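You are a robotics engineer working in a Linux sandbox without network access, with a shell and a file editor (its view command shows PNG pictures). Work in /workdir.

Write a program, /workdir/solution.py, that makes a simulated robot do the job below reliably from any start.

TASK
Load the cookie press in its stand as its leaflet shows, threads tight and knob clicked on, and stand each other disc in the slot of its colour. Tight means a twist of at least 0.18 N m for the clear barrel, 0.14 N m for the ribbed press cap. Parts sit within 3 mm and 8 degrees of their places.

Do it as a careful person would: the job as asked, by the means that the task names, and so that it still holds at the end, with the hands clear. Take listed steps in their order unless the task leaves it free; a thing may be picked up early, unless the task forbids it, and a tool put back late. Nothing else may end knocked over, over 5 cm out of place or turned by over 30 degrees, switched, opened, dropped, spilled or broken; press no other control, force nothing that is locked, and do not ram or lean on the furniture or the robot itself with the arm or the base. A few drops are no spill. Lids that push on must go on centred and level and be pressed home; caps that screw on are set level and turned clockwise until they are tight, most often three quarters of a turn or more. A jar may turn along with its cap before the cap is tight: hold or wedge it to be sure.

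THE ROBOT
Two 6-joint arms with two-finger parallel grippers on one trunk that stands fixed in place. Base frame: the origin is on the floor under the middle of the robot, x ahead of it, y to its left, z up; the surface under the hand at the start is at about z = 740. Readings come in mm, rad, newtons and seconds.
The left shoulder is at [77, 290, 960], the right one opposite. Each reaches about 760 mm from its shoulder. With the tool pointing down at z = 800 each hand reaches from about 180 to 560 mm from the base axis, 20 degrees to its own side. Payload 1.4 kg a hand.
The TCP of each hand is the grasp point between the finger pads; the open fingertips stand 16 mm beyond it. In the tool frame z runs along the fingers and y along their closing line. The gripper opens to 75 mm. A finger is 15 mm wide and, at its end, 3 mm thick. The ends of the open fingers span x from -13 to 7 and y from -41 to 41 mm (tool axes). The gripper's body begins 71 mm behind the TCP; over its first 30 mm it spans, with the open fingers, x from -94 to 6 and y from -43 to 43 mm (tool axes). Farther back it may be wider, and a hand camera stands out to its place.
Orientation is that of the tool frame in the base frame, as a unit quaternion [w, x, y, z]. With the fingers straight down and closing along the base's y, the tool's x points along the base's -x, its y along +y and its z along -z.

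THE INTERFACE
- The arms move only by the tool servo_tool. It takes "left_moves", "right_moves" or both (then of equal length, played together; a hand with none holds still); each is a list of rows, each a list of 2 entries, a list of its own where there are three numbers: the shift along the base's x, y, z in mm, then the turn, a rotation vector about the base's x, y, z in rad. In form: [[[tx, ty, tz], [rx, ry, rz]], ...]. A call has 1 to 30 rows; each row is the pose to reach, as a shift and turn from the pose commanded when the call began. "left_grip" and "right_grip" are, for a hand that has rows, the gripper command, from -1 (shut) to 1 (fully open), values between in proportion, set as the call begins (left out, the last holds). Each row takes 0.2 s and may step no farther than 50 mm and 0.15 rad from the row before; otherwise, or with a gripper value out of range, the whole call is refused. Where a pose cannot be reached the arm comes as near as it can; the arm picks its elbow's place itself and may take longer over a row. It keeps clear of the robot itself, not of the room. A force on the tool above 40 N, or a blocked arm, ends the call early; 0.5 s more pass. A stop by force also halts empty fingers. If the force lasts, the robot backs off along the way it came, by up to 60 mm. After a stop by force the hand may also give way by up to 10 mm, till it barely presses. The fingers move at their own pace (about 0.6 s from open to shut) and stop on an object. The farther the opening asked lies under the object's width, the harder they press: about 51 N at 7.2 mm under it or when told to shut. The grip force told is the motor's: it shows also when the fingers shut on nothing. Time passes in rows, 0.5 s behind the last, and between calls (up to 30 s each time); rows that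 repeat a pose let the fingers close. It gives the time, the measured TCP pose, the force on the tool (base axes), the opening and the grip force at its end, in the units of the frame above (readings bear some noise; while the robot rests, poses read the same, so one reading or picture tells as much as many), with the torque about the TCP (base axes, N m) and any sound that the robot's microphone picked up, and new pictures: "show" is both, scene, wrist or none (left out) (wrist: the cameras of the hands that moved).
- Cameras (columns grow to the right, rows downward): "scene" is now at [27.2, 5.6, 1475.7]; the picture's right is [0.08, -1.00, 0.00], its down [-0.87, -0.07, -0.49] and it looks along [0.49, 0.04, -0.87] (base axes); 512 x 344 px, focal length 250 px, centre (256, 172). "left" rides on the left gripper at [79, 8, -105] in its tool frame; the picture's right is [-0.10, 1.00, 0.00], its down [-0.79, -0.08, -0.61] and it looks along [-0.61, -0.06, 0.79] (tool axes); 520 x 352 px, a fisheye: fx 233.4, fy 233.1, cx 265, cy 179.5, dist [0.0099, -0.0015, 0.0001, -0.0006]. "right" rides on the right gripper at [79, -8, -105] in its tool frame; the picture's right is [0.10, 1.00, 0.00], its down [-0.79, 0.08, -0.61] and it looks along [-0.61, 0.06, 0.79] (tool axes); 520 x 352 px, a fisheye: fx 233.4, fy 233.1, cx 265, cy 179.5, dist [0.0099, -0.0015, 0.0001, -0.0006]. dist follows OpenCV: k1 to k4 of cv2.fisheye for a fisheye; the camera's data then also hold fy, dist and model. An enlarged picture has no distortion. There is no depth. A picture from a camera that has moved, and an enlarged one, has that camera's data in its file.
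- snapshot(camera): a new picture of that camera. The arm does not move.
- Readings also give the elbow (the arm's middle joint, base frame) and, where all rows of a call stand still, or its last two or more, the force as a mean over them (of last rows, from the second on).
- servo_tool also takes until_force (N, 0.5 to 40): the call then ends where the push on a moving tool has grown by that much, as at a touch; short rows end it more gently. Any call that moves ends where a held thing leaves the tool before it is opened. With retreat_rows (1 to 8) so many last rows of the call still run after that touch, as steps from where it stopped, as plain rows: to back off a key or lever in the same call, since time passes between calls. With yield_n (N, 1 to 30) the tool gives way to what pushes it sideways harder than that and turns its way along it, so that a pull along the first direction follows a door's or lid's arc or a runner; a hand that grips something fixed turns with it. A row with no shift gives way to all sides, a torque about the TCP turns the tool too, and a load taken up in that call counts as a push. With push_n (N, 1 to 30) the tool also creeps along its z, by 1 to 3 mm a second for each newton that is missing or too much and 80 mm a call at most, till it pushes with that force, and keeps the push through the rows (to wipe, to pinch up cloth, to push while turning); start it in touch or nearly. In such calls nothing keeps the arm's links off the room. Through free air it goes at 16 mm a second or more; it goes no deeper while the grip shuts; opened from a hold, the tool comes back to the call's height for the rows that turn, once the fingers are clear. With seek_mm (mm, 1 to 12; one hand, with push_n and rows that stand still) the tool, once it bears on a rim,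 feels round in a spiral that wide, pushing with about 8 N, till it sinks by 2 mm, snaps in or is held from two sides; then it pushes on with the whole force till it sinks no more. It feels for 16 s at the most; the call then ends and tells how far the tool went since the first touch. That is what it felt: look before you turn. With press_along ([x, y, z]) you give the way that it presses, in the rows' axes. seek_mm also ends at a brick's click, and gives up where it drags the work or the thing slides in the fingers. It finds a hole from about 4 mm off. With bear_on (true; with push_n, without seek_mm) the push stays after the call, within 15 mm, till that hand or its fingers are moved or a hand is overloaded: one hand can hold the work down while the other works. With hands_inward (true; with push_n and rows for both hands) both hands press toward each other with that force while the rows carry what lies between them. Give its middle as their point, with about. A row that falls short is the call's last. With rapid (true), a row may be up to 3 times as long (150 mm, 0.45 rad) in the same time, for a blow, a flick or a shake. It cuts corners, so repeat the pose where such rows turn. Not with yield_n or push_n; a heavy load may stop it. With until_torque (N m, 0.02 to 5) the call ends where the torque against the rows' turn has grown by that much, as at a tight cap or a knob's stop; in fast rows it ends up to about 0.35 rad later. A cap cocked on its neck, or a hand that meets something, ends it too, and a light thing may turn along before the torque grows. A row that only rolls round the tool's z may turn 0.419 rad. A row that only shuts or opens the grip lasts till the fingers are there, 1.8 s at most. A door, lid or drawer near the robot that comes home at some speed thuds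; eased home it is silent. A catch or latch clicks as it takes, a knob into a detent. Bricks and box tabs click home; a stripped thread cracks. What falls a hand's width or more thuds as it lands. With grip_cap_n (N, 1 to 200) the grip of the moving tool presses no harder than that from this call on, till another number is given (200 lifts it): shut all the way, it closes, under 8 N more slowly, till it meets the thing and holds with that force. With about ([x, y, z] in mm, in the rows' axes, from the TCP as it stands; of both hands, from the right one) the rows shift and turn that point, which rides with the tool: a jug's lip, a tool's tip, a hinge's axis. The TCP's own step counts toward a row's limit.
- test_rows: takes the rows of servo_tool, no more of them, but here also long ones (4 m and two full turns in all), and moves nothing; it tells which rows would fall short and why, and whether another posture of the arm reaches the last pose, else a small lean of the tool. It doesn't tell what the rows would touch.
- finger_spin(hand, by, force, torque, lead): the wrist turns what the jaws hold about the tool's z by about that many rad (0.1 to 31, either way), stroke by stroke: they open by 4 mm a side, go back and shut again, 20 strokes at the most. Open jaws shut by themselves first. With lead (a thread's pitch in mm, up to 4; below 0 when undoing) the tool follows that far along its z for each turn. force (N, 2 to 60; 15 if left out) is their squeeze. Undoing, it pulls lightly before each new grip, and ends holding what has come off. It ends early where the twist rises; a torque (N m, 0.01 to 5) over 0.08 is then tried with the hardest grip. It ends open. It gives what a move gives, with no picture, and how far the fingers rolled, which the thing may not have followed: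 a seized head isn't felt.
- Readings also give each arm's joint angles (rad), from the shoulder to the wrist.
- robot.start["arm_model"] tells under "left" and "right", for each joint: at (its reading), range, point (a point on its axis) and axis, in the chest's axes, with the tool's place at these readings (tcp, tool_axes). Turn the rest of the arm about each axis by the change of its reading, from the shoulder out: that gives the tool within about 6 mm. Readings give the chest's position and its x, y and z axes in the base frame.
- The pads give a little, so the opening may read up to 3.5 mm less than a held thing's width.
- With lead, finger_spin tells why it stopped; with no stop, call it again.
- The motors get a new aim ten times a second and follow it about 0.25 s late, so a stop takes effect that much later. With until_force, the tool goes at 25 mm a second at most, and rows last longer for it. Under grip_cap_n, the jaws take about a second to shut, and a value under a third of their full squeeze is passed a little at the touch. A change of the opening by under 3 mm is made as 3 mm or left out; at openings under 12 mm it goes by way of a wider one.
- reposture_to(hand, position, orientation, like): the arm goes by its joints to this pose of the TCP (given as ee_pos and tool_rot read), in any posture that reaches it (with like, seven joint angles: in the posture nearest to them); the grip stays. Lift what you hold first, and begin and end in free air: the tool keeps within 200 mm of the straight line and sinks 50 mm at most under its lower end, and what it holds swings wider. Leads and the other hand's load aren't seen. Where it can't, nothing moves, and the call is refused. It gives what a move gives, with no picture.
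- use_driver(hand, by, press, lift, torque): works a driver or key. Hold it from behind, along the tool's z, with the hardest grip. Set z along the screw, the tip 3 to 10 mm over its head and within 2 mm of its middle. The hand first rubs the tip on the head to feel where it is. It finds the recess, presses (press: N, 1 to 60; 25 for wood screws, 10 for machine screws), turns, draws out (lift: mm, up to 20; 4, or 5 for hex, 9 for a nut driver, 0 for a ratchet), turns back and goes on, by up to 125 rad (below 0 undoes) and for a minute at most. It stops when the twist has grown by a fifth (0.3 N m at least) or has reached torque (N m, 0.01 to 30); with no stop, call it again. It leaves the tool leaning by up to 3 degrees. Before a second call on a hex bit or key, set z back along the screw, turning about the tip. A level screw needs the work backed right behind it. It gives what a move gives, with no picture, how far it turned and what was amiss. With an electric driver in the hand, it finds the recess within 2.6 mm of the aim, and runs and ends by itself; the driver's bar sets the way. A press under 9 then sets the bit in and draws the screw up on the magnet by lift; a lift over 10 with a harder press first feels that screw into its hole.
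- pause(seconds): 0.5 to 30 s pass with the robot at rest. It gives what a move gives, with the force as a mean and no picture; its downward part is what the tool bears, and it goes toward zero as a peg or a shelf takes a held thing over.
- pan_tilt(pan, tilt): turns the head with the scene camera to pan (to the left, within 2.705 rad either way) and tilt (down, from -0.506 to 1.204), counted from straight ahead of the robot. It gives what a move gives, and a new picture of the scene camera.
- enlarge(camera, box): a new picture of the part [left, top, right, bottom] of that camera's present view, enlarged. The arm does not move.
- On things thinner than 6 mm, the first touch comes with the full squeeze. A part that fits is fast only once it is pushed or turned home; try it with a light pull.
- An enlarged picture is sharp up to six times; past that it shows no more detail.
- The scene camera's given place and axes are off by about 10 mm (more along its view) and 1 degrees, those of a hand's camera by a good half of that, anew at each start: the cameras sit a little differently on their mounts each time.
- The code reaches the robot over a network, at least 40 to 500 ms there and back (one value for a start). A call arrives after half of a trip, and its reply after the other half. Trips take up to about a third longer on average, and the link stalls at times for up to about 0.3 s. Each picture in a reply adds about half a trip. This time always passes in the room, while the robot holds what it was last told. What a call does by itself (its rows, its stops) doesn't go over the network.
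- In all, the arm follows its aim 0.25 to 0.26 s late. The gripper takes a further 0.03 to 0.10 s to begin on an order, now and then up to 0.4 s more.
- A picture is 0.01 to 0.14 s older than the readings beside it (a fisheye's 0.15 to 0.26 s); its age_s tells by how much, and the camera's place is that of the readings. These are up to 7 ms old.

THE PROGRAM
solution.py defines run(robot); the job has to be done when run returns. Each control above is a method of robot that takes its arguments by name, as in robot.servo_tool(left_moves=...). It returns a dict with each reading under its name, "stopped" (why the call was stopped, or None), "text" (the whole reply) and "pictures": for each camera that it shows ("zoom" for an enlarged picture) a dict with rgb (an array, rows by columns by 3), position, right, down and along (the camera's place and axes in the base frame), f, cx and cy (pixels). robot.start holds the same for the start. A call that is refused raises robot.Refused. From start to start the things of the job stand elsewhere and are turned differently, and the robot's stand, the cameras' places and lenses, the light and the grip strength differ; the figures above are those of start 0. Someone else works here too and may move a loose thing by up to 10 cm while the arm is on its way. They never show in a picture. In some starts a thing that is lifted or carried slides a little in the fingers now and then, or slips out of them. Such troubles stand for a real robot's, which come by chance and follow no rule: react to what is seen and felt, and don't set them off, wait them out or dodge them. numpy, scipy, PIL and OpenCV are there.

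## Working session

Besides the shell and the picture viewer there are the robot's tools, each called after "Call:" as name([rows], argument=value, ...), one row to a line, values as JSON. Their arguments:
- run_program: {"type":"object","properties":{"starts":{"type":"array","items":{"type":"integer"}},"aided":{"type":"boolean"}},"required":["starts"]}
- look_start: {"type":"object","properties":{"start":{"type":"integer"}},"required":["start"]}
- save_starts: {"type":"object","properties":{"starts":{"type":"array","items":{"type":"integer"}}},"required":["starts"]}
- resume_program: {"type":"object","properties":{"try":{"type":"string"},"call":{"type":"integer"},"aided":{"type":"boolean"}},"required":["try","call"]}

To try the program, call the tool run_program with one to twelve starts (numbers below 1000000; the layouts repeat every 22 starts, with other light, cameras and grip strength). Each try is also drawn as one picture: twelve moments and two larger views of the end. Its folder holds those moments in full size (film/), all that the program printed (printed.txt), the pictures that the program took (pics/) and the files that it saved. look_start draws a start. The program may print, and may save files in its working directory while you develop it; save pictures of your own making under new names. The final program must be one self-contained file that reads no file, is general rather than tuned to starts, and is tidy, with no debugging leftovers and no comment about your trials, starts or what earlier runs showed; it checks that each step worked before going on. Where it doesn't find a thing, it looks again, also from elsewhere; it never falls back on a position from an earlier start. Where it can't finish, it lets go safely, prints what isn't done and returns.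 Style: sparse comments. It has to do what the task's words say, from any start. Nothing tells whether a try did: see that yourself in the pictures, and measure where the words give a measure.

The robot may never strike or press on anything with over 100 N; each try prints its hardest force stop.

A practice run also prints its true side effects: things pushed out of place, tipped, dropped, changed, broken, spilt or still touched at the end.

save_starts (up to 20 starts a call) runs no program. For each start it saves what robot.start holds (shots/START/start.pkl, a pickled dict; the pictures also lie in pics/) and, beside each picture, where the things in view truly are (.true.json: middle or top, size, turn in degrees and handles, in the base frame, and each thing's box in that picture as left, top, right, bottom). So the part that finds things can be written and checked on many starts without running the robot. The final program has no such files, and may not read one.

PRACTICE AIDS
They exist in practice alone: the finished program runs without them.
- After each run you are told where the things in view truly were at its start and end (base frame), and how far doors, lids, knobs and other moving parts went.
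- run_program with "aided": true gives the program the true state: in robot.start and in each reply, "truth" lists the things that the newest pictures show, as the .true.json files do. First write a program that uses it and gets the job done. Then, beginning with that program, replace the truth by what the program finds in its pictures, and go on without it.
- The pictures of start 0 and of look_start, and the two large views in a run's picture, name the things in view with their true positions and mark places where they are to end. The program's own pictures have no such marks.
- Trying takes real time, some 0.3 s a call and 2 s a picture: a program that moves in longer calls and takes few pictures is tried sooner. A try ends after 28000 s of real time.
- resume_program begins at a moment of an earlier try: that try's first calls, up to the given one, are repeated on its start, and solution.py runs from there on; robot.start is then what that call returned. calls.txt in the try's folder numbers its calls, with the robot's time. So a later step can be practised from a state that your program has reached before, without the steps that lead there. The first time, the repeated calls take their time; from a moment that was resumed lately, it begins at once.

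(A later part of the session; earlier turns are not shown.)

Call:
run_program(starts=[15], aided=true)

```text
start 15: the program crashed; ended at 91 s after 66 calls; force stops 0; side effects: none; picture: runs/013_start15/film.png
truly, at the start (base frame, mm): slate press stand middle [405.0, 15.0, 755.0], turned -90.0 degrees; nozzle ring middle [522.0, 163.0, 750.0], turned 11.0 degrees; tree disc middle [444.0, 370.0, 759.0], turned -91.0 degrees; chilled dough log middle [457.0, -205.0, 765.0], turned -154.0 degrees; press piston middle [349.0, -212.0, 779.0], turned -101.0 degrees; star disc middle [505.0, 5.0, 769.0], turned -4.0 degrees; heart disc middle [510.0, 77.0, 769.0], turned -4.0 degrees; fish disc middle [503.0, -31.0, 769.0], turned -4.0 degrees; shell disc middle [508.0, 41.0, 769.0], turned -4.0 degrees; clear barrel middle [390.0, 223.0, 764.0], turned 174.0 degrees; ribbed press cap middle [285.0, 96.0, 748.0], turned 103.0 degrees; black palm knob middle [608.0, -249.0, 754.0], turned -66.0 degrees; dough coaster middle [325.0, -285.0, 742.0], turned 90.0 degrees; white disc holder middle [507.0, 23.0, 749.0], turned -94.0 degrees; disc rest middle [444.0, 370.0, 749.0], turned 89.0 degrees; purple round plug middle [413.0, 444.0, 746.0], turned -90.0 degrees
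truly, at the end (base frame, mm): slate press stand middle [405.0, 15.0, 755.0], turned -90.0 degrees; nozzle ring middle [405.0, 100.0, 772.0], turned 30.0 degrees; tree disc middle [405.0, 100.0, 770.0], turned -45.0 degrees; chilled dough log middle [457.0, -205.0, 765.0], turned -154.0 degrees; press piston middle [349.0, -212.0, 779.0], turned -101.0 degrees; star disc middle [505.0, 5.0, 769.0], turned -4.0 degrees; heart disc middle [510.0, 77.0, 769.0], turned -4.0 degrees; fish disc middle [503.0, -31.0, 769.0], turned -4.0 degrees; shell disc middle [508.0, 41.0, 769.0], turned -4.0 degrees; clear barrel middle [390.0, 223.0, 764.0], turned 174.0 degrees; ribbed press cap middle [285.0, 96.0, 748.0], turned 103.0 degrees; black palm knob middle [608.0, -249.0, 754.0], turned -66.0 degrees; white disc holder middle [507.0, 23.0, 749.0], turned -94.0 degrees; cookie press leaflet middle [690.0, 71.0, 873.0], turned -90.0 degrees; disc rest middle [444.0, 370.0, 749.0], turned 89.0 degrees; purple round plug middle [413.0, 444.0, 746.0], turned -90.0 degrees
Traceback (most recent call last):
  File "solution.py", line 9, in run
    j.save(p.name);j.fit(p)
                   ~~~~~^^^
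  File "/workdir/src/job.py", line 268, in fit
    return self.seat(leave)
           ~~~~~~~~~^^^^^^^
  File "/workdir/src/job.py", line 229, in seat
    self.inspect(arm, part)
    ~~~~~~~~~~~~^^^^^^^^^^^
  File "/workdir/src/job.py", line 233, in inspect
    self.see_stand(arm, view)
    ~~~~~~~~~~~~~~^^^^^^^^^^^
  File "/workdir/src/job.py", line 86, in see_stand
    raise Trouble('the stand is not where it was')
arm.Trouble: the stand is not where it was
```

```bash
cd /workdir; d=$(ls -d runs/* | tail -1); cat $d/notes.txt; tail -3 $d/calls.txt | cut -c1-200
```

```text
 11    17 stand sup 0.97/253 [-17.7 -2.2 -2.4|-0.8 0.7 -2.0]
 13    20 stand sup 0.98/263 [0.1 1.4 -0.1|0.0 -0.1 0.3]
 16    29 stand sup 0.98/280 [-11.2 26.2 4.4|5.4 0.3 -1.9]
 18    32 stand sup 0.99/286 [2.1 -0.8 0.2|0.4 -0.7 -0.1]
 18    32 == save nozzle ring
 18    32 plan nozzle ring left above 16 0.16 0.41 None
 21    44 nozzle ring sup 0.81/114 [-0.1 1.8 -1.4|0.2 -0.4 -0.5]
 27    50 at grasp [1.3 -0.2 1.5|0.0 -0.1 -0.0]
 28    52 gripped 56.00 22.50 [1.0 -1.1 1.4|-0.1 -0.1 -0.1]
 31    56 held nozzle ring sup 0.81/102 [0.5 -0.1 1.2|0.2 -0.3 0.1]
 31    56 stand sup 0.98/59 [0.5 0.8 -0.3|-0.0 0.0 0.0]
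 33    57 held nozzle ring sup 0.85/107 [-0.0 0.0 0.1|0.1 0.0 0.1]
 33    57 stand sup 0.97/36 [0.1 -0.2 0.2|-0.0 -0.0 0.0]
 37    60 aligned [-1.5 0.9 0.2|0.3 0.3 0.0]
 38    62 entering [0.1 0.1 -6.1|0.1 0.2 -0.1]
 39    63 down [0.1 -0.1 0.5|0.1 0.1 0.1] [0.9, -0.3, 2.5]
 40    64 pressed [0.1 0.4 -0.4|-0.0 0.2 -0.1] [-0.3, 0.6, 6.0] None
 43    66 stand sup 0.78/31 [0.8 0.1 0.5|0.0 -0.1 -0.0]
 43    66 seated nozzle ring sup 0.75/105 [0.1 -0.2 0.3|-0.1 -0.4 -0.1]
 43    66 == save tree disc
 43    66 plan tree disc left above 0 0.48 0.10 None
 45    70 tree disc sup 0.55/53 [-3.6 5.1 -0.6|0.1 -0.1 0.1]
 48    73 tree disc sup 0.55/53 [0.6 -2.5 0.3|0.1 -0.2 -0.1]
 52    76 at grasp [-4.2 1.3 -0.5|-0.1 0.8 0.2]
 53    79 gripped 46.60 12.50 [-4.7 1.1 -0.2|-0.1 1.0 0.1]
 56    82 held tree disc sup 0.58/44 [-1.3 0.6 0.5|0.1 -0.1 0.0]
 56    82 stand sup 1.00/43 [-0.4 0.1 -0.4|0.0 -0.0 -0.1]
 58    84 held tree disc sup 0.55/42 [0.0 -0.0 -0.0|0.1 -0.1 0.0]
 58    84 stand sup 1.00/43 [-0.3 0.1 -0.2|0.0 -0.0 0.1]
 62    88 aligned [0.6 0.1 0.1|-0.1 -0.1 0.2]
 63    89 entering [-0.2 -0.8 1.6|-0.1 0.0 -0.0]
 63    89 down [-0.2 -0.8 1.5|-0.1 0.0 -0.0] [4.6, -2.3, 2.6]
 66    91 stand sup 0.23/10 [-0.1 0.1 -0.0|0.0 0.0 0.0]
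64 89.7 s servo_tool
65 90.9 s servo_tool
66 91.0 s enlarge
```

```bash
cd /workdir; ls; wc -l src/*.py dev/*.py; cat solution.py
```

```text
dev
pics
runs
shots
solution.py
src
start0
   289 src/arm.py
    44 src/cam.py
   225 src/fit.py
   269 src/job.py
    89 src/kin.py
   102 src/plan.py
   170 src/shape.py
   336 src/survey.py
   227 src/world.py
    13 dev/b1.py
    27 dev/b2.py
    25 dev/b3.py
    58 dev/bundle.py
    34 dev/devjob.py
    28 dev/err.py
    24 dev/fing.py
    13 dev/fric.py
    15 dev/fric2.py
    17 dev/kin0.py
    14 dev/mont.py
    23 dev/pl0.py
    26 dev/reach.py
    19 dev/rec.py
    20 dev/rect.py
    61 dev/standfit.py
    22 dev/stiff.py
    14 dev/sv0.py
    39 dev/sv1.py
    30 dev/sv2.py
    25 dev/sv3.py
    16 dev/truth.py
    32 dev/x0.py
    31 dev/x1.py
  2377 total
import sys;sys.path[:0]=['/workdir/src','/workdir/dev']
from devjob import *
def run(robot):
    j=Dev(Rec(robot))
    if robot.start['time_s']>0: j.restore()
    else: j.start()
    for p in list(j.world.parts.values())[:3]:
        if not p.home:
            j.save(p.name);j.fit(p)
    j.save('end')
```

```bash
cd /workdir; cat src/kin.py src/cam.py src/fit.py
```

```text
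import numpy as np
from scipy.spatial.transform import Rotation

UP = np.array([0.0, 0.0, 1.0])
DOWN = np.diag([-1.0, 1.0, -1.0])


def rot(v):
    return Rotation.from_rotvec(v).as_matrix()


def rotvec(R):
    return Rotation.from_matrix(R).as_rotvec()


def pose(p=(0, 0, 0), R=None):
    T = np.eye(4)
    T[:3, 3] = p
    if R is not None:
        T[:3, :3] = R
    return T


def inv(T):
    return pose(-T[:3, :3].T @ T[:3, 3], T[:3, :3].T)


def apply(T, P):
    return np.asarray(P, float) @ T[:3, :3].T + T[:3, 3]


def rx(a):
    c, s = np.cos(a), np.sin(a)
    return np.array([[1, 0, 0], [0, c, -s], [0, s, c]])


def ry(a):
    c, s = np.cos(a), np.sin(a)
    return np.array([[c, 0, s], [0, 1, 0], [-s, 0, c]])


def rz(a):
    c, s = np.cos(a), np.sin(a)
    return np.array([[c, -s, 0], [s, c, 0], [0, 0, 1]])


def hand(yaw, tilt):
    return rz(np.radians(yaw)) @ ry(-np.radians(tilt)) @ DOWN


UPPER, FORE, WRIST = 264.0, np.hypot(245, 60), 74.0
BEND = np.arctan2(60, 245)
TCP = np.array([44.0, 0.0, 166.3])
SH = {'left': np.array([60., 300, 960]), 'right': np.array([60., -300, 960])}


def fk(side, q):
    """q: swing, shoulder, elbow, pitch, yaw, roll; all zero with upper arm upright, forearm level, tool down."""
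    R = rz(q[0])
    p = SH[side] + R @ [20, 0, 0]
    pts, axes = [SH[side], p], [UP, R[:, 1]]
    for a, link in zip(q[1:4], ([0, 0, UPPER], [245, 0, 60], [0, 0, -WRIST])):
        R = R @ ry(a)
        p = p + R @ link
        pts.append(p)
        axes.append(R[:, 1])
    axes[4] = R[:, 0]
    R = R @ rx(q[4])
    pts.append(p)
    axes.append(R[:, 2])
    R = R @ rz(q[5]) @ DOWN
    return pose(p + R @ TCP, R), np.array(pts), np.array(axes)


def ik(side, T):
    R = T[:3, :3]
    w = T[:3, 3] - R @ TCP - SH[side]
    q0 = np.arctan2(w[1], w[0])
    M = rz(-q0) @ R @ DOWN
    q4 = -np.arcsin(np.clip(M[1, 2], -1, 1))
    pitch = np.arctan2(M[0, 2], M[2, 2])
    q5 = np.arctan2(M[1, 0], M[1, 1])
    r = np.hypot(w[0], w[1]) - 20 + WRIST * np.sin(pitch)
    h = w[2] + WRIST * np.cos(pitch)
    d = np.hypot(r, h)
    inner = np.arccos(np.clip((UPPER**2 + FORE**2 - d * d) / (2 * UPPER * FORE), -1, 1))
    q1 = np.arctan2(r, h) - np.arccos(np.clip((UPPER**2 + d * d - FORE**2) / (2 * UPPER * d), -1, 1))
    q2 = np.pi / 2 + BEND - inner
    return np.array([q0, q1, q2, pitch - q1 - q2, q4, q5]), UPPER + FORE - d
from kin import *
import cv2


class View:
    """A picture with its lens; T is the camera's pose in whatever frame the caller works in."""

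    def __init__(self, pic, T=None):
        self.rgb = np.asarray(pic['rgb'])
        self.f, self.fy = pic['f'], pic.get('fy', pic['f'])
        self.c = np.array([pic['cx'], pic['cy']]) - 0.5
        self.k = pic['dist'] if pic.get('model') == 'fisheye' else None
        u, _, vt = np.linalg.svd(np.array([pic['right'], pic['down'], pic['along']]).T)
        self.T = pose(pic['position'], u @ vt) if T is None else T
        self.h, self.w = self.rgb.shape[:2]

    def lens(self, P):
        x, y, z = P[..., 0], P[..., 1], P[..., 2]
        if self.k is None:
            s = 1 / np.maximum(z, 1.0)
        else:
            r = np.hypot(x, y) + 1e-9
            t = np.arctan2(r, z)
            s = t * (1 + np.polyval([*self.k[::-1], 0], t * t)) / r
        return np.stack([self.f * s * x, self.fy * s * y], -1) + self.c

    def px(self, P):
        return self.lens(apply(inv(self.T), P))

    def rays(self, uv):
        m = (np.asarray(uv, float) - self.c) / [self.f, self.fy]
        if self.k is None:
            d = np.concatenate([m, np.ones_like(m[..., :1])], -1)
        else:
            r = np.linalg.norm(m, axis=-1, keepdims=True) + 1e-9
            t = r
            for _ in range(4):
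                t = r / (1 + np.polyval([*self.k[::-1], 0], t * t))
            d = np.concatenate([m / r * np.sin(t), np.cos(t)], -1)
        return d / np.linalg.norm(d, axis=-1, keepdims=True) @ self.T[:3, :3].T

    def hit(self, uv, z):
        d = self.rays(uv)
        return self.T[:3, 3] + d * ((z - self.T[2, 3]) / d[..., 2:])
from cam import *
from scipy.spatial import ConvexHull, cKDTree

# colour directions in which the inner side of an edge stands out
BRIGHT = np.array([1, 1, 1]) / 1.7
DARK = -BRIGHT
RED = np.array([1, -2, 1]) / 2.0
GREEN = -RED
WARM = np.array([1, 0, -1]) / 1.2
COOL = -WARM
ANY = np.zeros(3)


def edge(P, along, out, colour, weight=1.0):
    """Rows of: point, tangent, outward direction, colour direction, weight."""
    P = np.atleast_2d(P)
    return np.hstack([P] + [np.broadcast_to(np.asarray(a, float), (len(P), k))
                            for a, k in ((along, 3), (out, 3), (colour, 3), (weight, 1))])


def line(a, b, out, colour, n=8, weight=1.0):
    a, b = np.asarray(a, float), np.asarray(b, float)
    t = np.linspace(0.08, 0.92, n)[:, None]
    return edge(a + t * (b - a), (b - a) / np.linalg.norm(b - a), out, colour, weight)


def outline(corners, colour, n=8, weight=1.0):
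    c = np.asarray(corners, float)
    return np.vstack([line(a, b, np.cross(b - a, UP) / np.linalg.norm(b - a), colour, n, weight)
                      for a, b in zip(c, np.roll(c, -1, 0))])


def spokes(n, start=0.0):
    a = start + np.arange(n) * 2 * np.pi / n
    return np.stack([np.cos(a), np.sin(a), 0 * a], 1)


def circle(r, z, colour, n=48, at=(0, 0), weight=1.0):
    u = spokes(n)
    return edge(r * u + [*at, z], np.cross(UP, u), u, colour, weight)


def hexagon(flats, z, at=(0, 0)):
    return spokes(6, np.pi / 6) * flats / np.sqrt(3) + [*at, z]


def flanks(r, z0, z1, eye, colour, n=10, weight=1.0):
    """The two outlines of an upright cylinder as seen from eye."""
    d = max(np.hypot(*eye[:2]), r * 1.001)
    rows = []
    for s in (-1, 1):
        u = spokes(1, np.arctan2(eye[1], eye[0]) + s * np.arccos(r / d))[0]
        rows.append(line(r * u + z0 * UP, r * u + z1 * UP, u, colour, n, weight))
    return np.vstack(rows)


def moved(T, E):
    R = T[:3, :3]
    return np.hstack([apply(T, E[:, :3]), E[:, 3:6] @ R.T, E[:, 6:9] @ R.T, E[:, 9:]])


def solid(points):
    return np.unique(ConvexHull(points).equations.round(5), axis=0)


def prism(corners, z0, z1):
    return solid(np.array([[c[0], c[1], z] for c in corners for z in (z0, z1)]))


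def drum(r, z0, z1):
    return prism(spokes(20) * r, z0, z1)


def placed(T, solids):
    return [s @ inv(T) for s in solids]


def hidden(P, eye, solids):
    out = np.zeros(len(P), bool)
    for s in solids:
        a = s[:, :3] @ eye + s[:, 3]
        b = (P - eye) @ s[:, :3].T
        t = -a / np.where(np.abs(b) < 1e-9, 1e-9, b)
        enter = np.where(b < 0, t, 0).max(1)
        leave = np.where(b >= 0, t, 1).min(1)
        out |= np.maximum(enter, 0) < np.minimum(leave, 1)
    return out


def in_picture(view, T, E, blocks):
    """The edges of a part at T that the view can see, with their pixels and pixel normals."""
    eye = view.T[:3, 3]
    C = inv(view.T) @ T
    Pc = apply(C, E[:, :3])
    uv = view.lens(Pc)
    ok = (uv > 3).all(1) & (uv < [view.w - 4, view.h - 4]).all(1) & (Pc[:, 2] > 0.5 * np.linalg.norm(Pc, axis=1))
    ok[ok] = ~hidden(apply(T, E[ok, :3]), eye, blocks)
    E, Pc, uv = E[ok], Pc[ok], uv[ok]
    d = view.lens(Pc + 0.2 * E[:, 3:6] @ C[:3, :3].T) - uv
    n = np.stack([d[:, 1], -d[:, 0]], 1) / (np.linalg.norm(d, axis=1, keepdims=True) + 1e-9)
    n *= np.sign(((view.lens(Pc + 0.2 * E[:, 6:9] @ C[:3, :3].T) - uv) * n).sum(1, keepdims=True) + 1e-12)
    return E, uv, n


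def smooth(view, sigma):
    key = round(sigma, 1)
    store = view.__dict__.setdefault('blurred', {})
    if key not in store:
        store[key] = cv2.GaussianBlur(view.rgb.astype(np.float32), (0, 0), key)
    return store[key]


def sample(image, uv):
    flat = uv.reshape(-1, 2).astype(np.float32)
    pad = -len(flat) % 256
    grid = np.vstack([flat, np.zeros((pad, 2), np.float32)]).reshape(-1, 256, 2)
    got = cv2.remap(image, grid, None, cv2.INTER_LINEAR, borderMode=cv2.BORDER_REPLICATE)
    return got.reshape(len(flat) + pad, -1)[:len(flat)].reshape(*uv.shape[:-1], -1)


def contrast(step, colour):
    """How well a colour step, inside less outside, suits each edge."""
    free = ~colour.any(-1)
    return np.where(free, np.linalg.norm(step, axis=-1) * 0.7, (step * colour).sum(-1))


def match(view, E, uv, n, reach):
    """Offset in pixels along each normal to the likeliest edge, and that edge's strength."""
    s = np.arange(-np.ceil(reach) - 1.5, np.ceil(reach) + 1.6, 0.5)
    profile = sample(smooth(view, 0.6 if reach < 6 else 1.2), uv[:, None] + s[:, None] * n[:, None])
    g = contrast(profile[:, :-4] - profile[:, 4:], E[:, None, 9:12])
    s = s[2:-2]
    peak = (g[:, 1:-1] >= g[:, :-2]) & (g[:, 1:-1] > g[:, 2:])
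    merit = np.where(peak, np.sqrt(np.maximum(g[:, 1:-1], 0)) * np.exp(-(s[1:-1] / reach)**2), 0)
    k = merit.argmax(1) + 1
    a, b, c = (g[np.arange(len(g)), k + j] for j in (-1, 0, 1))
    shift = np.clip(0.5 * (a - c) / np.minimum(a - 2 * b + c, -1e-6), -1, 1)
    return s[k] + 0.5 * shift, np.where(merit.max(1) > 0, b, 0)


def nudge(T, x):
    """T shifted by x[:3] and turned by x[3:] about its own origin, both in the outer frame."""
    return pose(T[:3, 3] + x[:3], rot(x[3:]) @ T[:3, :3])


def between(A, B):
    return np.r_[B[:3, 3] - A[:3, 3], rotvec(B[:3, :3] @ A[:3, :3].T)]


def spread(xy, z, tilt, yaw):
    return np.diag(np.array([xy, xy, z, *np.radians([tilt, tilt, yaw])])**2)


class Fix:
    def __init__(self, T, cov, support, count, rms):
        self.T, self.cov, self.support, self.count, self.rms = T, cov, support, count, rms


def visible(shape, view, T, blocks):
    eye = apply(inv(T), view.T[:3, 3])
    E = shape.edges(eye)
    E = E[E[:, 12] > 0]
    return in_picture(view, T, E[~hidden(E[:, :3], eye, shape.solids)], blocks)


def refine(shape, views, T, prior, blocks=(), reaches=(4, 2.5, 1.5, 1.0, 0.6, 0.6), guess=None):
    """Fits a part's edges to pictures. reaches are search widths in mm; prior is the covariance about guess."""
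    guess = T if guess is None else guess
    info0 = np.linalg.inv(prior)
    fix = Fix(T, prior, 0.0, 0, 9.0)
    for reach in reaches:
        J, r, w, scale = [], [], [], []
        for v in views:
            E, uv, n = visible(shape, v, T, blocks)
            if len(E) < 4:
                continue
            P = apply(T, E[:, :3])
            per_mm = v.f / np.median(np.linalg.norm(P - v.T[:3, 3], axis=1))
            width = max(reach * per_mm, 1.6)
            off, strength = match(v, E, uv, n, width)
            G = np.stack([((v.px(P + 0.1 * a) - uv) * n).sum(1) * 10 for a in np.eye(3)], 1)
            J.append(np.hstack([G, np.cross(P - T[:3, 3], G)]))
            r.append(off)
            w.append(E[:, 12] * np.clip((strength - 3) / 12, 0, 1))
            scale.append(np.full(len(E), width * 0.3))
        if not J:
            return fix
        J, r, w, scale = map(np.concatenate, (J, r, w, scale))
        x = np.zeros(6)
        for _ in range(6):
            e = (r - J @ x) / scale
            k = w / (1 + e * e)**2 / scale**2 * 0.25
            info = J.T @ (J * k[:, None]) + info0
            x = np.linalg.solve(info, J.T @ (k * r) + info0 @ between(T, guess))
        T = nudge(T, x)
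        good = (np.abs(e) < 1.5) & (w > 0.2)
        fix = Fix(T, np.linalg.inv(info), good.mean(), int(good.sum()),
                  float(np.sqrt(np.mean((e * scale)[good]**2))) if good.any() else 9.0)
    return fix


def slide(shape, view, T, radius, blocks=(), keep=3):
    """Poses, shifted across the line of sight by up to radius mm, at which the part's edges suit the picture best."""
    E, uv, n = visible(shape, view, T, blocks)
    if len(E) < 8:
        return []
    pick = np.linspace(0, len(E) - 1, min(len(E), 160)).astype(int)
    E, n = E[pick], n[pick]
    P = apply(T, E[:, :3])
    sight = P.mean(0) - view.T[:3, 3]
    depth = np.linalg.norm(sight)
    a = np.cross(sight, view.T[:3, 1])
    a /= np.linalg.norm(a)
    b = np.cross(sight / depth, a)
    step = max(radius / 14, 1.2 * depth / view.f)
    grid = np.arange(-np.ceil(radius / step), np.ceil(radius / step) + 1) * step
    shifts = grid[:, None, None] * a + grid[None, :, None] * b
    uv = view.px(P + shifts[:, :, None])
    width = step * view.f / depth
    image = smooth(view, 0.6 * width)
    g = contrast(sample(image, uv - width * n) - sample(image, uv + width * n), E[:, 9:12])
    score = (np.tanh(g / 30) @ E[:, 12] / E[:, 12].sum()).astype(np.float32)
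    tops = np.argwhere(score >= cv2.dilate(score, np.ones((5, 5))))
    tops = sorted(tops, key=lambda i: -score[tuple(i)])[:keep]
    return [(float(score[tuple(i)]), pose(shifts[tuple(i)]) @ T) for i in tops]
```

```bash
cd /workdir; cat src/shape.py src/arm.py
```

```text
from fit import *

BLUE = np.array([-0.3, 0, 1.2])
OLIVE = np.array([-1.4, 2.2, -0.8])


class Shape:
    """Edges and hiding solids of a part, about its upright z axis with the origin in its foot."""

    def __init__(self):
        self.fixed, self.creases, self.walls, self.solids = [], [], [], []

    def crease(self, E, n1, n2, inner=BRIGHT, weight=0.6):
        """An edge between two faces: an outline where only one is seen, a fold where both are."""
        faces = [np.broadcast_to(np.asarray(n, float), (len(E), 3)) for n in (n1, n2)]
        self.creases.append((E, *faces, inner, weight))

    def rim(self, r, z, colour, side=(1, 0), top=(0, 1), inner=BRIGHT, weight=0.6, n=48):
        u = spokes(n)
        self.crease(circle(r, z, colour, n), u * side[0] + UP * side[1], u * top[0] + UP * top[1], inner, weight)

    def edges(self, eye):
        rows = list(self.fixed) + [flanks(r, z0, z1, eye, c, n) for r, z0, z1, c, n in self.walls]
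        for E, n1, n2, inner, weight in self.creases:
            E = E.copy()
            a, b = (((eye - E[:, :3]) * n).sum(1) > 0 for n in (n1, n2))
            E[a != b, 6:9] = (n1 + n2)[a != b]
            E[a & b, 6:9] = (n1 - n2)[a & b]
            E[a & b, 9:12] = inner
            E[:, 12] *= np.where(a & b, weight, a | b)
            rows.append(E)
        return np.vstack(rows)


class Group:
    def __init__(self, members):
        self.members = members
        self.solids = [s for shape, T in members for s in placed(T, shape.solids)]

    def edges(self, eye):
        return np.vstack([moved(T, shape.edges(apply(inv(T), eye))) for shape, T in self.members])


def box_sides(shape, corners, z0, z1, colour, n, inner=BRIGHT, weight=0.6, foot=0.5):
    c = np.asarray(corners, float)[:, :2]
    c = np.c_[c, np.zeros(len(c))]
    normals = np.cross(np.roll(c, -1, 0) - c, UP)
    normals /= np.linalg.norm(normals, axis=1, keepdims=True)
    for i, (a, b) in enumerate(zip(c, np.roll(c, -1, 0))):
        shape.crease(line(a + z1 * UP, b + z1 * UP, normals[i], colour, n), normals[i], UP, inner, weight)
        if foot:
            shape.crease(line(a + z0 * UP, b + z0 * UP, normals[i], colour, n, foot), normals[i], -UP, inner, weight)
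            shape.crease(line(a + z0 * UP, a + z1 * UP, normals[i], colour, 4), normals[i], normals[i - 1], ANY, 0.3)


def ring_shape(flats=56.5, h=21., bore=24.6, ledge=6.5, hole=19.4):
    s = Shape()
    box_sides(s, hexagon(flats, 0), 0, h, RED, 8, weight=1.0)
    u = spokes(48)
    s.crease(circle(bore, h, ANY), -u, UP, BRIGHT, 1.0)
    s.fixed.append(circle(hole, ledge, ANY, 24, weight=0.3))
    a, b = spokes(12, np.pi / 6), spokes(12, np.pi / 3)
    outer = np.where(np.arange(12) % 2, flats / 2, flats / np.sqrt(3))[:, None] * a * 0.985
    inner = a * (bore + 1.2)
    s.solids = [prism([outer[i - 1], outer[i], inner[i], inner[i - 1]], 0.3, h - 0.3) for i in range(12)]
    return s


def disc_shape(colour, r=24., h=3., c=0.6):
    s = Shape()
    s.rim(r - c, h, colour, (1, 1), weight=0.4)
    s.rim(r, h - c, colour, (1, 0), (1, 1), weight=0)
    s.rim(r, c, colour, (1, 0), (1, -1), weight=0)
    s.rim(r - c, 0, colour, (1, -1), (0, -1), weight=0)
    return s


def cap_shape(r=28.5, h=16.65, c=2., hole=6.33):
    s = Shape()
    s.rim(r - c, h, RED, (1, 1), inner=ANY, weight=0.4)
    s.rim(r, h - c, RED, (1, 0), (1, 1))
    s.rim(r, 0, RED, (1, 0), (0, -1), ANY)
    s.walls.append((r, 0, h - c, RED, 4))
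    s.fixed.append(circle(hole, h, -RED, 16))
    s.solids = [drum(r - 2.5, 0.3, h - 0.5)]
    return s


def knob_shape(r=19., z0=14.3, z1=23.4, h=28., stem=11.6):
    s = Shape()
    s.rim(r, z1, DARK, (1, 0), (0.45, 1), weight=0.7)
    s.rim(r, z0, DARK, (1, 0), (0, -1), ANY)
    s.rim(stem, 0, DARK, (1, 0), (0, -1), ANY, n=32)
    s.walls += [(r, z0, z1, DARK, 4), (stem, 0, z0, DARK, 5)]
    s.solids = [drum(r - 0.4, z0 + 0.3, z1 - 0.3)]
    return s


def dough_shape(r=19.5, h=50., c=2.5):
    s = Shape()
    s.rim(r - c, h, OLIVE, (1, 1), weight=0.7)
    s.rim(r, h - c, OLIVE, (1, 0), (1, 1), weight=0.2)
    s.rim(r, c, OLIVE, (1, 0), (1, -1), weight=0)
    s.rim(r - c, 0, OLIVE, (1, -1), (0, -1), ANY)
    s.walls.append((r, c, h - c, OLIVE, 14))
    return s


def piston_shape(r=20., foot=6.6, rod=6., neck=67., tip=4., h=78.):
    s = Shape()
    s.rim(r, foot, BLUE, weight=0.5)
    s.rim(r, 0, BLUE, (1, 0), (0, -1), ANY)
    s.walls += [(r, 0, foot, BLUE, 3), (rod, foot, neck, ANY, 16), (tip, neck + 1, h - 1, ANY, 5)]
    s.rim(rod, neck, ANY, (1, 0), (1, 1), ANY, n=16)
    s.rim(tip, h - 1, ANY, (1, 0), (1, 1), ANY, n=16)
    s.solids = [drum(rod - 0.2, foot, neck - 0.3), drum(tip - 0.2, neck, h - 1.3)]
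    return s


def barrel_shape(r=24., bore=21., h=95.):
    s = Shape()
    s.rim(r, h, BLUE, inner=ANY, weight=0.4)
    s.rim(r, 0, BLUE, (1, 0), (0, -1), ANY, 0.4)
    s.fixed += [circle(bore, z, ANY, 32, weight=0.4) for z in (0, h)]
    s.walls += [(r, 10, h - 10, BLUE, 18), (bore, 10, h - 10, BLUE, 10)]
    return s


def finger_shape(width, xf=5., xb=-6., zt=15.6, x1=-21.3, z1=1., x2=-49., z2=-34., toe=2.34, t0=2.82, x3=5.1, z3=-11.1, t3=6.54,
                 x4=5.3, t4=15.06, gap=-0.12):
    s = Shape()
    for k in (-1, 1):
        def at(x, t, z):
            return [x, k * (width / 2 + gap + t + toe * (zt - z) / 60), z]
        s.fixed += [line(at(xb, 0, zt), at(x1, 0, z1), [-1, 0, 1], DARK, 10),
                    line(at(x1, 0, z1), at(x2, 0, z2), [-1, 0, 1], DARK, 10),
                    line(at(xf, 0, zt), at(xb, 0, zt), [0, 0, 1], DARK, 6),
                    line(at(xf, 0, zt), at(xf, t0, zt), [0, 0, 1], DARK, 3),
                    line(at(xf, t0, zt), at(x3, t3, z3), [0, k, 0], DARK, 10),
                    line(at(x3, t3, z3), at(x4, t4, -34), [0, k, 0], DARK, 10)]
    return s


def rectangle(a, b, at=(0, 0)):
    return np.array([[-a, -b, 0], [a, -b, 0], [a, b, 0], [-a, b, 0]], float) + [*at, 0]


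DECK, SOCKET = 22.0, np.array([-85.05, 0.0, 22.0])
SLOTS = 5.05 + 35.04 * np.arange(4)


def stand_shape():
    s = Shape()
    s.fixed = [outline(hexagon(68.3, 30, SOCKET[:2]), BRIGHT, 10), outline(hexagon(56.85, 30, SOCKET[:2]), DARK, 10)]
    for x, colour in zip(SLOTS, (WARM, RED, COOL, WARM)):
        s.fixed.append(circle(10.1, DECK, colour, 16, (x, -36)))
        s.fixed += [line([x + 2.6 * k, -22.7, DECK], [x + 2.6 * k, 22.7, DECK], [k, 0, 0], DARK, 6, 0.4)
                    for k in (-1, 1)]
    box_sides(s, rectangle(140, 48), 0, DECK, COOL, 14, weight=0.4, foot=0)
    return s


def finger_blocks(width):
    """What the hand hides, a little enlarged, in the tool frame."""
    tip = [(7, -1, 17.5), (-8, -1, 17.5), (7, 4.5, 17.5), (-8, 4.5, 17.5)]
    knee = [(7, -0.5, -11), (-33, -0.5, -11), (7, 9, -11), (-33, 9, -11)]
    root = [(8, 0, -72), (-84, 0, -72), (8, 36, -72), (-84, 36, -72)]
    blocks = [solid([(x, k * (width / 2 + t), z) for x, t, z in part])
              for k in (-1, 1) for part in (tip + knee, knee + root)]
    return blocks + [prism(rectangle(55, 85, (-45, 0)), -150, -61)]
from shape import *

TABLE = 740.0
LOW = np.array([-2.3, -1.45, -1.5, -3.05, -1.48, -2.03])
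HIGH = np.array([2.3, 2.0, 1.42, -0.06, 1.48, 2.03])
SAG = np.array([0.0, 0.0003, 0.002, 0.009, 0.009, 0.0])
STIFFNESS = np.array([80.0, 80, 80, 40, 10, 10])
PLAY = np.array([1.5, 1.0, 1.0, 2.5, 2.5, 3.0]) / 1000


class Trouble(Exception):
    """A step didn't come out as it should."""


def gravity(side, q):
    T, points, axes = fk(side, q)
    masses = [(1.0, (points[1] + points[2]) / 2, 2), (0.9, (points[2] + points[3]) / 2, 3), (0.4, points[3], 4),
              (0.35, points[4], 5), (0.75, points[4] + 70 * T[:3, 2], 6)]
    lever = np.array([sum(m * (c - points[j]) for m, c, k in masses if j < k) for j in range(6)])
    return 9.81e-3 * (np.cross(UP, lever) * axes).sum(1)


def jacobian(side, q):
    T, points, axes = fk(side, q)
    return np.vstack([np.cross(axes, T[:3, 3] - points).T, axes.T])


def blend(A, B, t):
    return nudge(A, t * between(A, B))


class Belief:
    """Kalman filter over the errors of both arms and of the head camera, and over the stand's place."""
    ARM = {'left': 0, 'right': 18}
    HEAD, STAND = slice(36, 42), slice(42, 48)

    def __init__(self):
        arm = np.r_[np.radians([1.2, 0.8, 1.2, 2.5, 2.5, 2.5]), PLAY, 1, 1, 1, np.radians([0.4] * 3)]
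        self.x = np.zeros(48)
        self.P = np.diag(np.r_[arm, arm, 10, 10, 14, np.radians([1.2] * 3), np.zeros(6)]**2)
        self.stand0 = None

    def stand(self, x=None):
        return nudge(self.stand0, (self.x if x is None else x)[self.STAND])

    def reset_stand(self, T):
        self.stand0 = T
        self.x[self.STAND] = 0
        self.P[self.STAND] = self.P[:, self.STAND] = 0
        self.P[self.STAND, self.STAND] = spread(30, 0.5, 0.05, 10)

    def loosen_stand(self, mm, degrees):
        self.P[self.STAND, self.STAND] += spread(mm, 0, 0, degrees)

    def travelled(self, side, dq):
        """Play in the joints is forgotten as they move."""
        i = self.ARM[side] + np.arange(6, 12)
        keep = np.exp(-np.abs(dq) / 0.08)
        self.x[i] *= keep
        self.P[i] *= keep[:, None]
        self.P[:, i] *= keep
        self.P[i, i] += (1 - keep**2) * PLAY**2

    def sight(self, camera, place, own):
        """Prepares a sighting of a part at place(x), unsure by own. Gives its covariance and the update."""
        x0 = np.r_[self.x, np.zeros(6)]
        P = np.zeros((54, 54))
        P[:48, :48], P[48:, 48:] = self.P, own
        now = camera(x0)

        def linear(x):
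            def seen(y):
                return now @ inv(camera(y)) @ nudge(place(y), y[48:])
            T = seen(x)
            return T, np.array([between(T, seen(x + d)) for d in 1e-4 * np.eye(54)]).T * 1e4

        H0 = linear(x0)[1]
        floor = spread(0.1, 0.1, 0.05, 0.05)
        S0 = H0 @ P @ H0.T + floor

        def update(fix):
            x = x0
            for _ in range(3):
                T, H = linear(x)
                S = H @ P @ H.T + floor
                K = P @ H.T @ np.linalg.inv(S)
                x = x0 + K @ (between(T, fix.T) + H @ (x - x0))
            gained = np.linalg.inv(fix.cov) - np.linalg.inv(S0)
            after = P - K @ (S - np.linalg.inv(np.linalg.inv(S) + gained)) @ K.T
            self.x, self.P = x[:48], (after + after.T)[:48, :48] / 2
            return nudge(place(x), x[48:])
        return S0, update


class Arm:
    """One arm, moved and read in true coordinates."""

    def __init__(self, robot, side, belief):
        self.robot, self.side, self.belief = robot, side, belief
        self.sign = 1 if side == 'left' else -1
        self.q = self.command = None
        self.take(robot.start)
        self.lens = View(robot.start['pictures'][side])
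        self.mount = inv(self.read) @ self.lens.T
        self.lag = np.array([1, -1])[:, None] * np.array([6, 14, 12, 11, 9, 8]) / 1000
        self.way = np.zeros(6)
        self.load = None
        self.parked = False

    def take(self, reply):
        w, *xyz = reply[self.side + '_tool_rot']
        self.read = pose(reply[self.side + '_ee_pos'], Rotation.from_quat([*xyz, w]).as_matrix())
        a = np.delete(reply[self.side + '_joint angles'], 2) - np.pi / 2 * np.array([0, 0, 1, 1, 1, 0])
        q = a * [-self.sign, 1, 1, 1, self.sign, self.sign]
        J = jacobian(self.side, q)[:3]
        q = q + J.T @ np.linalg.solve(J @ J.T + 200**2 * np.eye(3), self.read[:3, 3] - fk(self.side, q)[0][:3, 3])
        if self.q is not None:
            self.belief.travelled(self.side, q - self.q)
        self.q, self.width, self.reply = q, reply[self.side + '_width'], reply
        self.bend = SAG * gravity(self.side, q)
        return reply

    def errors(self, x=None):
        e = (self.belief.x if x is None else x)[Belief.ARM[self.side]:][:18]
        return e[:6] + e[6:12], pose(e[12:15], rot(e[15:]))

    def tool(self, x=None):
        offset, end = self.errors(x)
        return fk(self.side, self.q + self.bend + offset)[0] @ end

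    def camera(self, x=None):
        return self.tool(x) @ self.mount

    def tool_at(self, q, rough=False):
        offset, end = self.errors()
        return fk(self.side, q + (self.bend if rough else SAG * gravity(self.side, q)) + offset)[0] @ end

    def joints(self, T, rough=False):
        """Joint readings that put the tool truly at T, and the reach left over in mm."""
        offset, end = self.errors()
        q, spare = ik(self.side, T @ inv(end))
        return q - offset - (self.bend if rough else SAG * gravity(self.side, q - offset)), spare

    def to_read(self, direction):
        return fk(self.side, self.q)[0][:3, :3] @ self.tool()[:3, :3].T @ direction

    def sync(self):
        """Makes the commanded pose known again."""
        T = fk(self.side, self.q)[0]
        x, y, z, w = Rotation.from_matrix(T[:3, :3]).as_quat()
        like = np.insert(self.q * [-self.sign, 1, 1, 1, self.sign, self.sign]
                         + np.pi / 2 * np.array([0, 0, 1, 1, 1, 0]), 2, 0)
        try:
            self.take(self.robot.reposture_to(hand=self.side, position=T[:3, 3].tolist(),
                                              orientation=[float(a) for a in (w, x, y, z)], like=like.tolist()))
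        except self.robot.Refused:
            pass
        self.command = T

    def aim(self):
        if self.command is None:
            self.sync()
        return self.command

    def send(self, poses, grip=None, **options):
        start = self.aim()
        rows = [between(start, T).reshape(2, 3).tolist() for T in poses]
        if grip is not None:
            options[self.side + '_grip'] = float(np.clip(grip / 37.5 - 1, -1, 1))
        reply = self.take(self.robot.servo_tool(**{self.side + '_moves': rows}, **options))
        kept = not reply['stopped'] and 'out of reach' not in reply['text']
        self.command = poses[-1] if kept and 'push_n' not in options else None
        return reply

    def follow(self, path, hold=0, free=True, press=0.0, **options):
        """Runs through joint readings, one a row, leading each joint by the lag that its friction causes."""
        start = self.aim()
        lead, last, poses = ik(self.side, start)[0] - self.q, self.q, [start]
        band = self.lag[0] - self.lag[1]
        if np.abs(lead).max() > 0.15:
            lead = np.zeros(6)
        origin = self.q
        for i, q in enumerate(path):
            push = jacobian(self.side, q)[2] * -1e-3 * np.broadcast_to(press, len(path))[i] / STIFFNESS
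            lead = np.clip(lead + (q - last) * band / 0.003, self.lag[1], self.lag[0])
            self.way = np.clip(self.way + (q - last) / 0.006, -1, 1)
            T, last = fk(self.side, np.clip(q + lead + push, LOW - 0.02, HIGH + 0.02))[0], q
            step = between(poses[-1], T)
            n = int(max(np.linalg.norm(step[:3]) / 48, np.linalg.norm(step[3:]) / 0.145)) + 1
            poses += [blend(poses[-1], T, k / n) for k in range(1, n + 1)]
        poses = poses[1:] + poses[-1:] * hold
        while poses:
            batch, poses = poses[:30], poses[30:]
            reply = self.send(batch, **options)
            if self.command is None:
                return reply
        if free and not np.any(press):
            for j in np.flatnonzero((np.abs(self.q - origin) > 0.008) & (np.abs(self.way) > 0.99)):
                k = int(self.way[j] < 0)
                self.lag[k, j] += 0.35 * np.clip(last[j] + lead[j] - self.q[j] - self.lag[k, j], -0.01, 0.01)
            self.lag[0] = np.maximum(self.lag[0], self.lag[1] + 0.004)
        return reply

    def straight(self, goals, step=12.0, turn=0.06):
        """Joint readings along straight lines through true poses."""
        path, last = [], self.tool()
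        for T in goals:
            d = between(last, T)
            n = int(max(np.linalg.norm(d[:3]) / step, np.linalg.norm(d[3:]) / turn)) + 1
            path += [self.joints(blend(last, T, k / n))[0] for k in range(1, n + 1)]
            last = T
        return path

    def go(self, *goals, step=12.0, turn=0.06, **options):
        self.aim()
        return self.follow(self.straight(goals, step, turn), **options)

    def swing(self, stops, pace=1.0, **options):
        """Through joint readings by the joints, easing in and out."""
        self.aim()
        fine = [self.q]
        for q in stops:
            fine += list(np.linspace(fine[-1], q, 21)[1:])
        poses = [fk(self.side, q)[0] for q in fine]
        steps = np.array([between(a, b) for a, b in zip(poses, poses[1:])])
        cost = np.r_[0, np.cumsum(np.maximum(np.linalg.norm(steps[:, :3], axis=1) / 40,
                                             np.linalg.norm(steps[:, 3:], axis=1) / 0.13) + 1e-6)] / pace
        n = int(cost[-1]) + 2
        ease = np.minimum(np.minimum(np.arange(n) + 1, n - np.arange(n)) / 2, 1)
        at = np.cumsum(ease) / ease.sum() * cost[-1]
        return self.follow(np.array([np.interp(at, cost, a) for a in np.array(fine).T]).T, **options)

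    def miss(self, T):
        d = between(self.tool(), T)
        return np.linalg.norm(d[:3]) + 30 * np.linalg.norm(d[3:])

    def settle(self, T, within=0.8, tries=3, **options):
        for _ in range(tries):
            if self.miss(T) <= within:
                break
            self.go(T, **options)
        return self.miss(T)

    def grip(self, width, rows=1, **options):
        return self.send([self.aim()] * rows, grip=width, **options)

    def view(self, picture):
        return View(picture, self.camera())

    def wide(self):
        return self.view(self.robot.snapshot(camera=self.side)['pictures'][self.side])

    def close_up(self, points, least=90):
        """An enlarged picture that holds these points of the base frame."""
        self.lens.T = self.camera()
        uv = self.lens.px(np.atleast_2d(points))
        half = np.clip(np.ptp(uv, axis=0).max() / 2 + 10, least / 2, 140)
        middle = np.clip((uv.min(0) + uv.max(0)) / 2, half, [self.lens.w - half, self.lens.h - half])
        box = np.r_[middle - half, middle + half].round().tolist()
        return self.view(self.robot.enlarge(camera=self.side, box=box)['pictures']['zoom'])

    def blocks(self):
        return placed(self.tool(), finger_blocks(self.width))

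    def find_fingers(self):
        """Finds the fingers in the hand's own picture, which tells where its camera truly sits."""
        shape, tool = finger_shape(self.width), self.tool()
        view = self.close_up(apply(tool, [[0, -55, -25], [0, 55, -25], [0, 0, 35]]))
        starts = [s for depth in (-12, -6, 0, 6, 12)
                  for s in slide(shape, view, pose(depth * view.T[:3, 2]) @ tool, 16, keep=1)]
        fixes = [refine(shape, [view], T, spread(6, 6, 0.6, 0.6), reaches=(3, 2, 1, 0.6, 0.4, 0.4), guess=tool)
                 for _, T in sorted(starts, key=lambda s: -s[0])[:3]]
        best = max(fixes, key=lambda f: f.count)
        if best.support > 0.7:
            self.mount = inv(best.T) @ view.T
        return best.support > 0.7


def search(shape, view, T, prior, blocks=(), radius=None, others=()):
    """Fits a part that may be some way off its expected pose T, or off one of the others."""
    radius = radius or float(np.clip(3 * np.sqrt(np.linalg.eigvalsh(prior[:3, :3])[-1]), 4, 60))
    starts = sorted((s for S in (T, *others) for s in slide(shape, view, S, radius, blocks, 2)), key=lambda s: -s[0])
    reaches = [r for r in (6, 4, 2.5) if r < radius / 3] + [1.8, 1.2, 0.8, 0.5, 0.5]
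    fixes = [refine(shape, [view], S, prior, blocks, reaches, T) for score, S in starts[:3] if score > 0.7 * starts[0][0]]
    return max(fixes, key=lambda f: f.count, default=Fix(T, prior, 0.0, 0, 9.0))


def swivelled(T, about, degrees):
    return [pose(about, rz(np.radians(a))) @ pose(-about) @ T for a in degrees]
```

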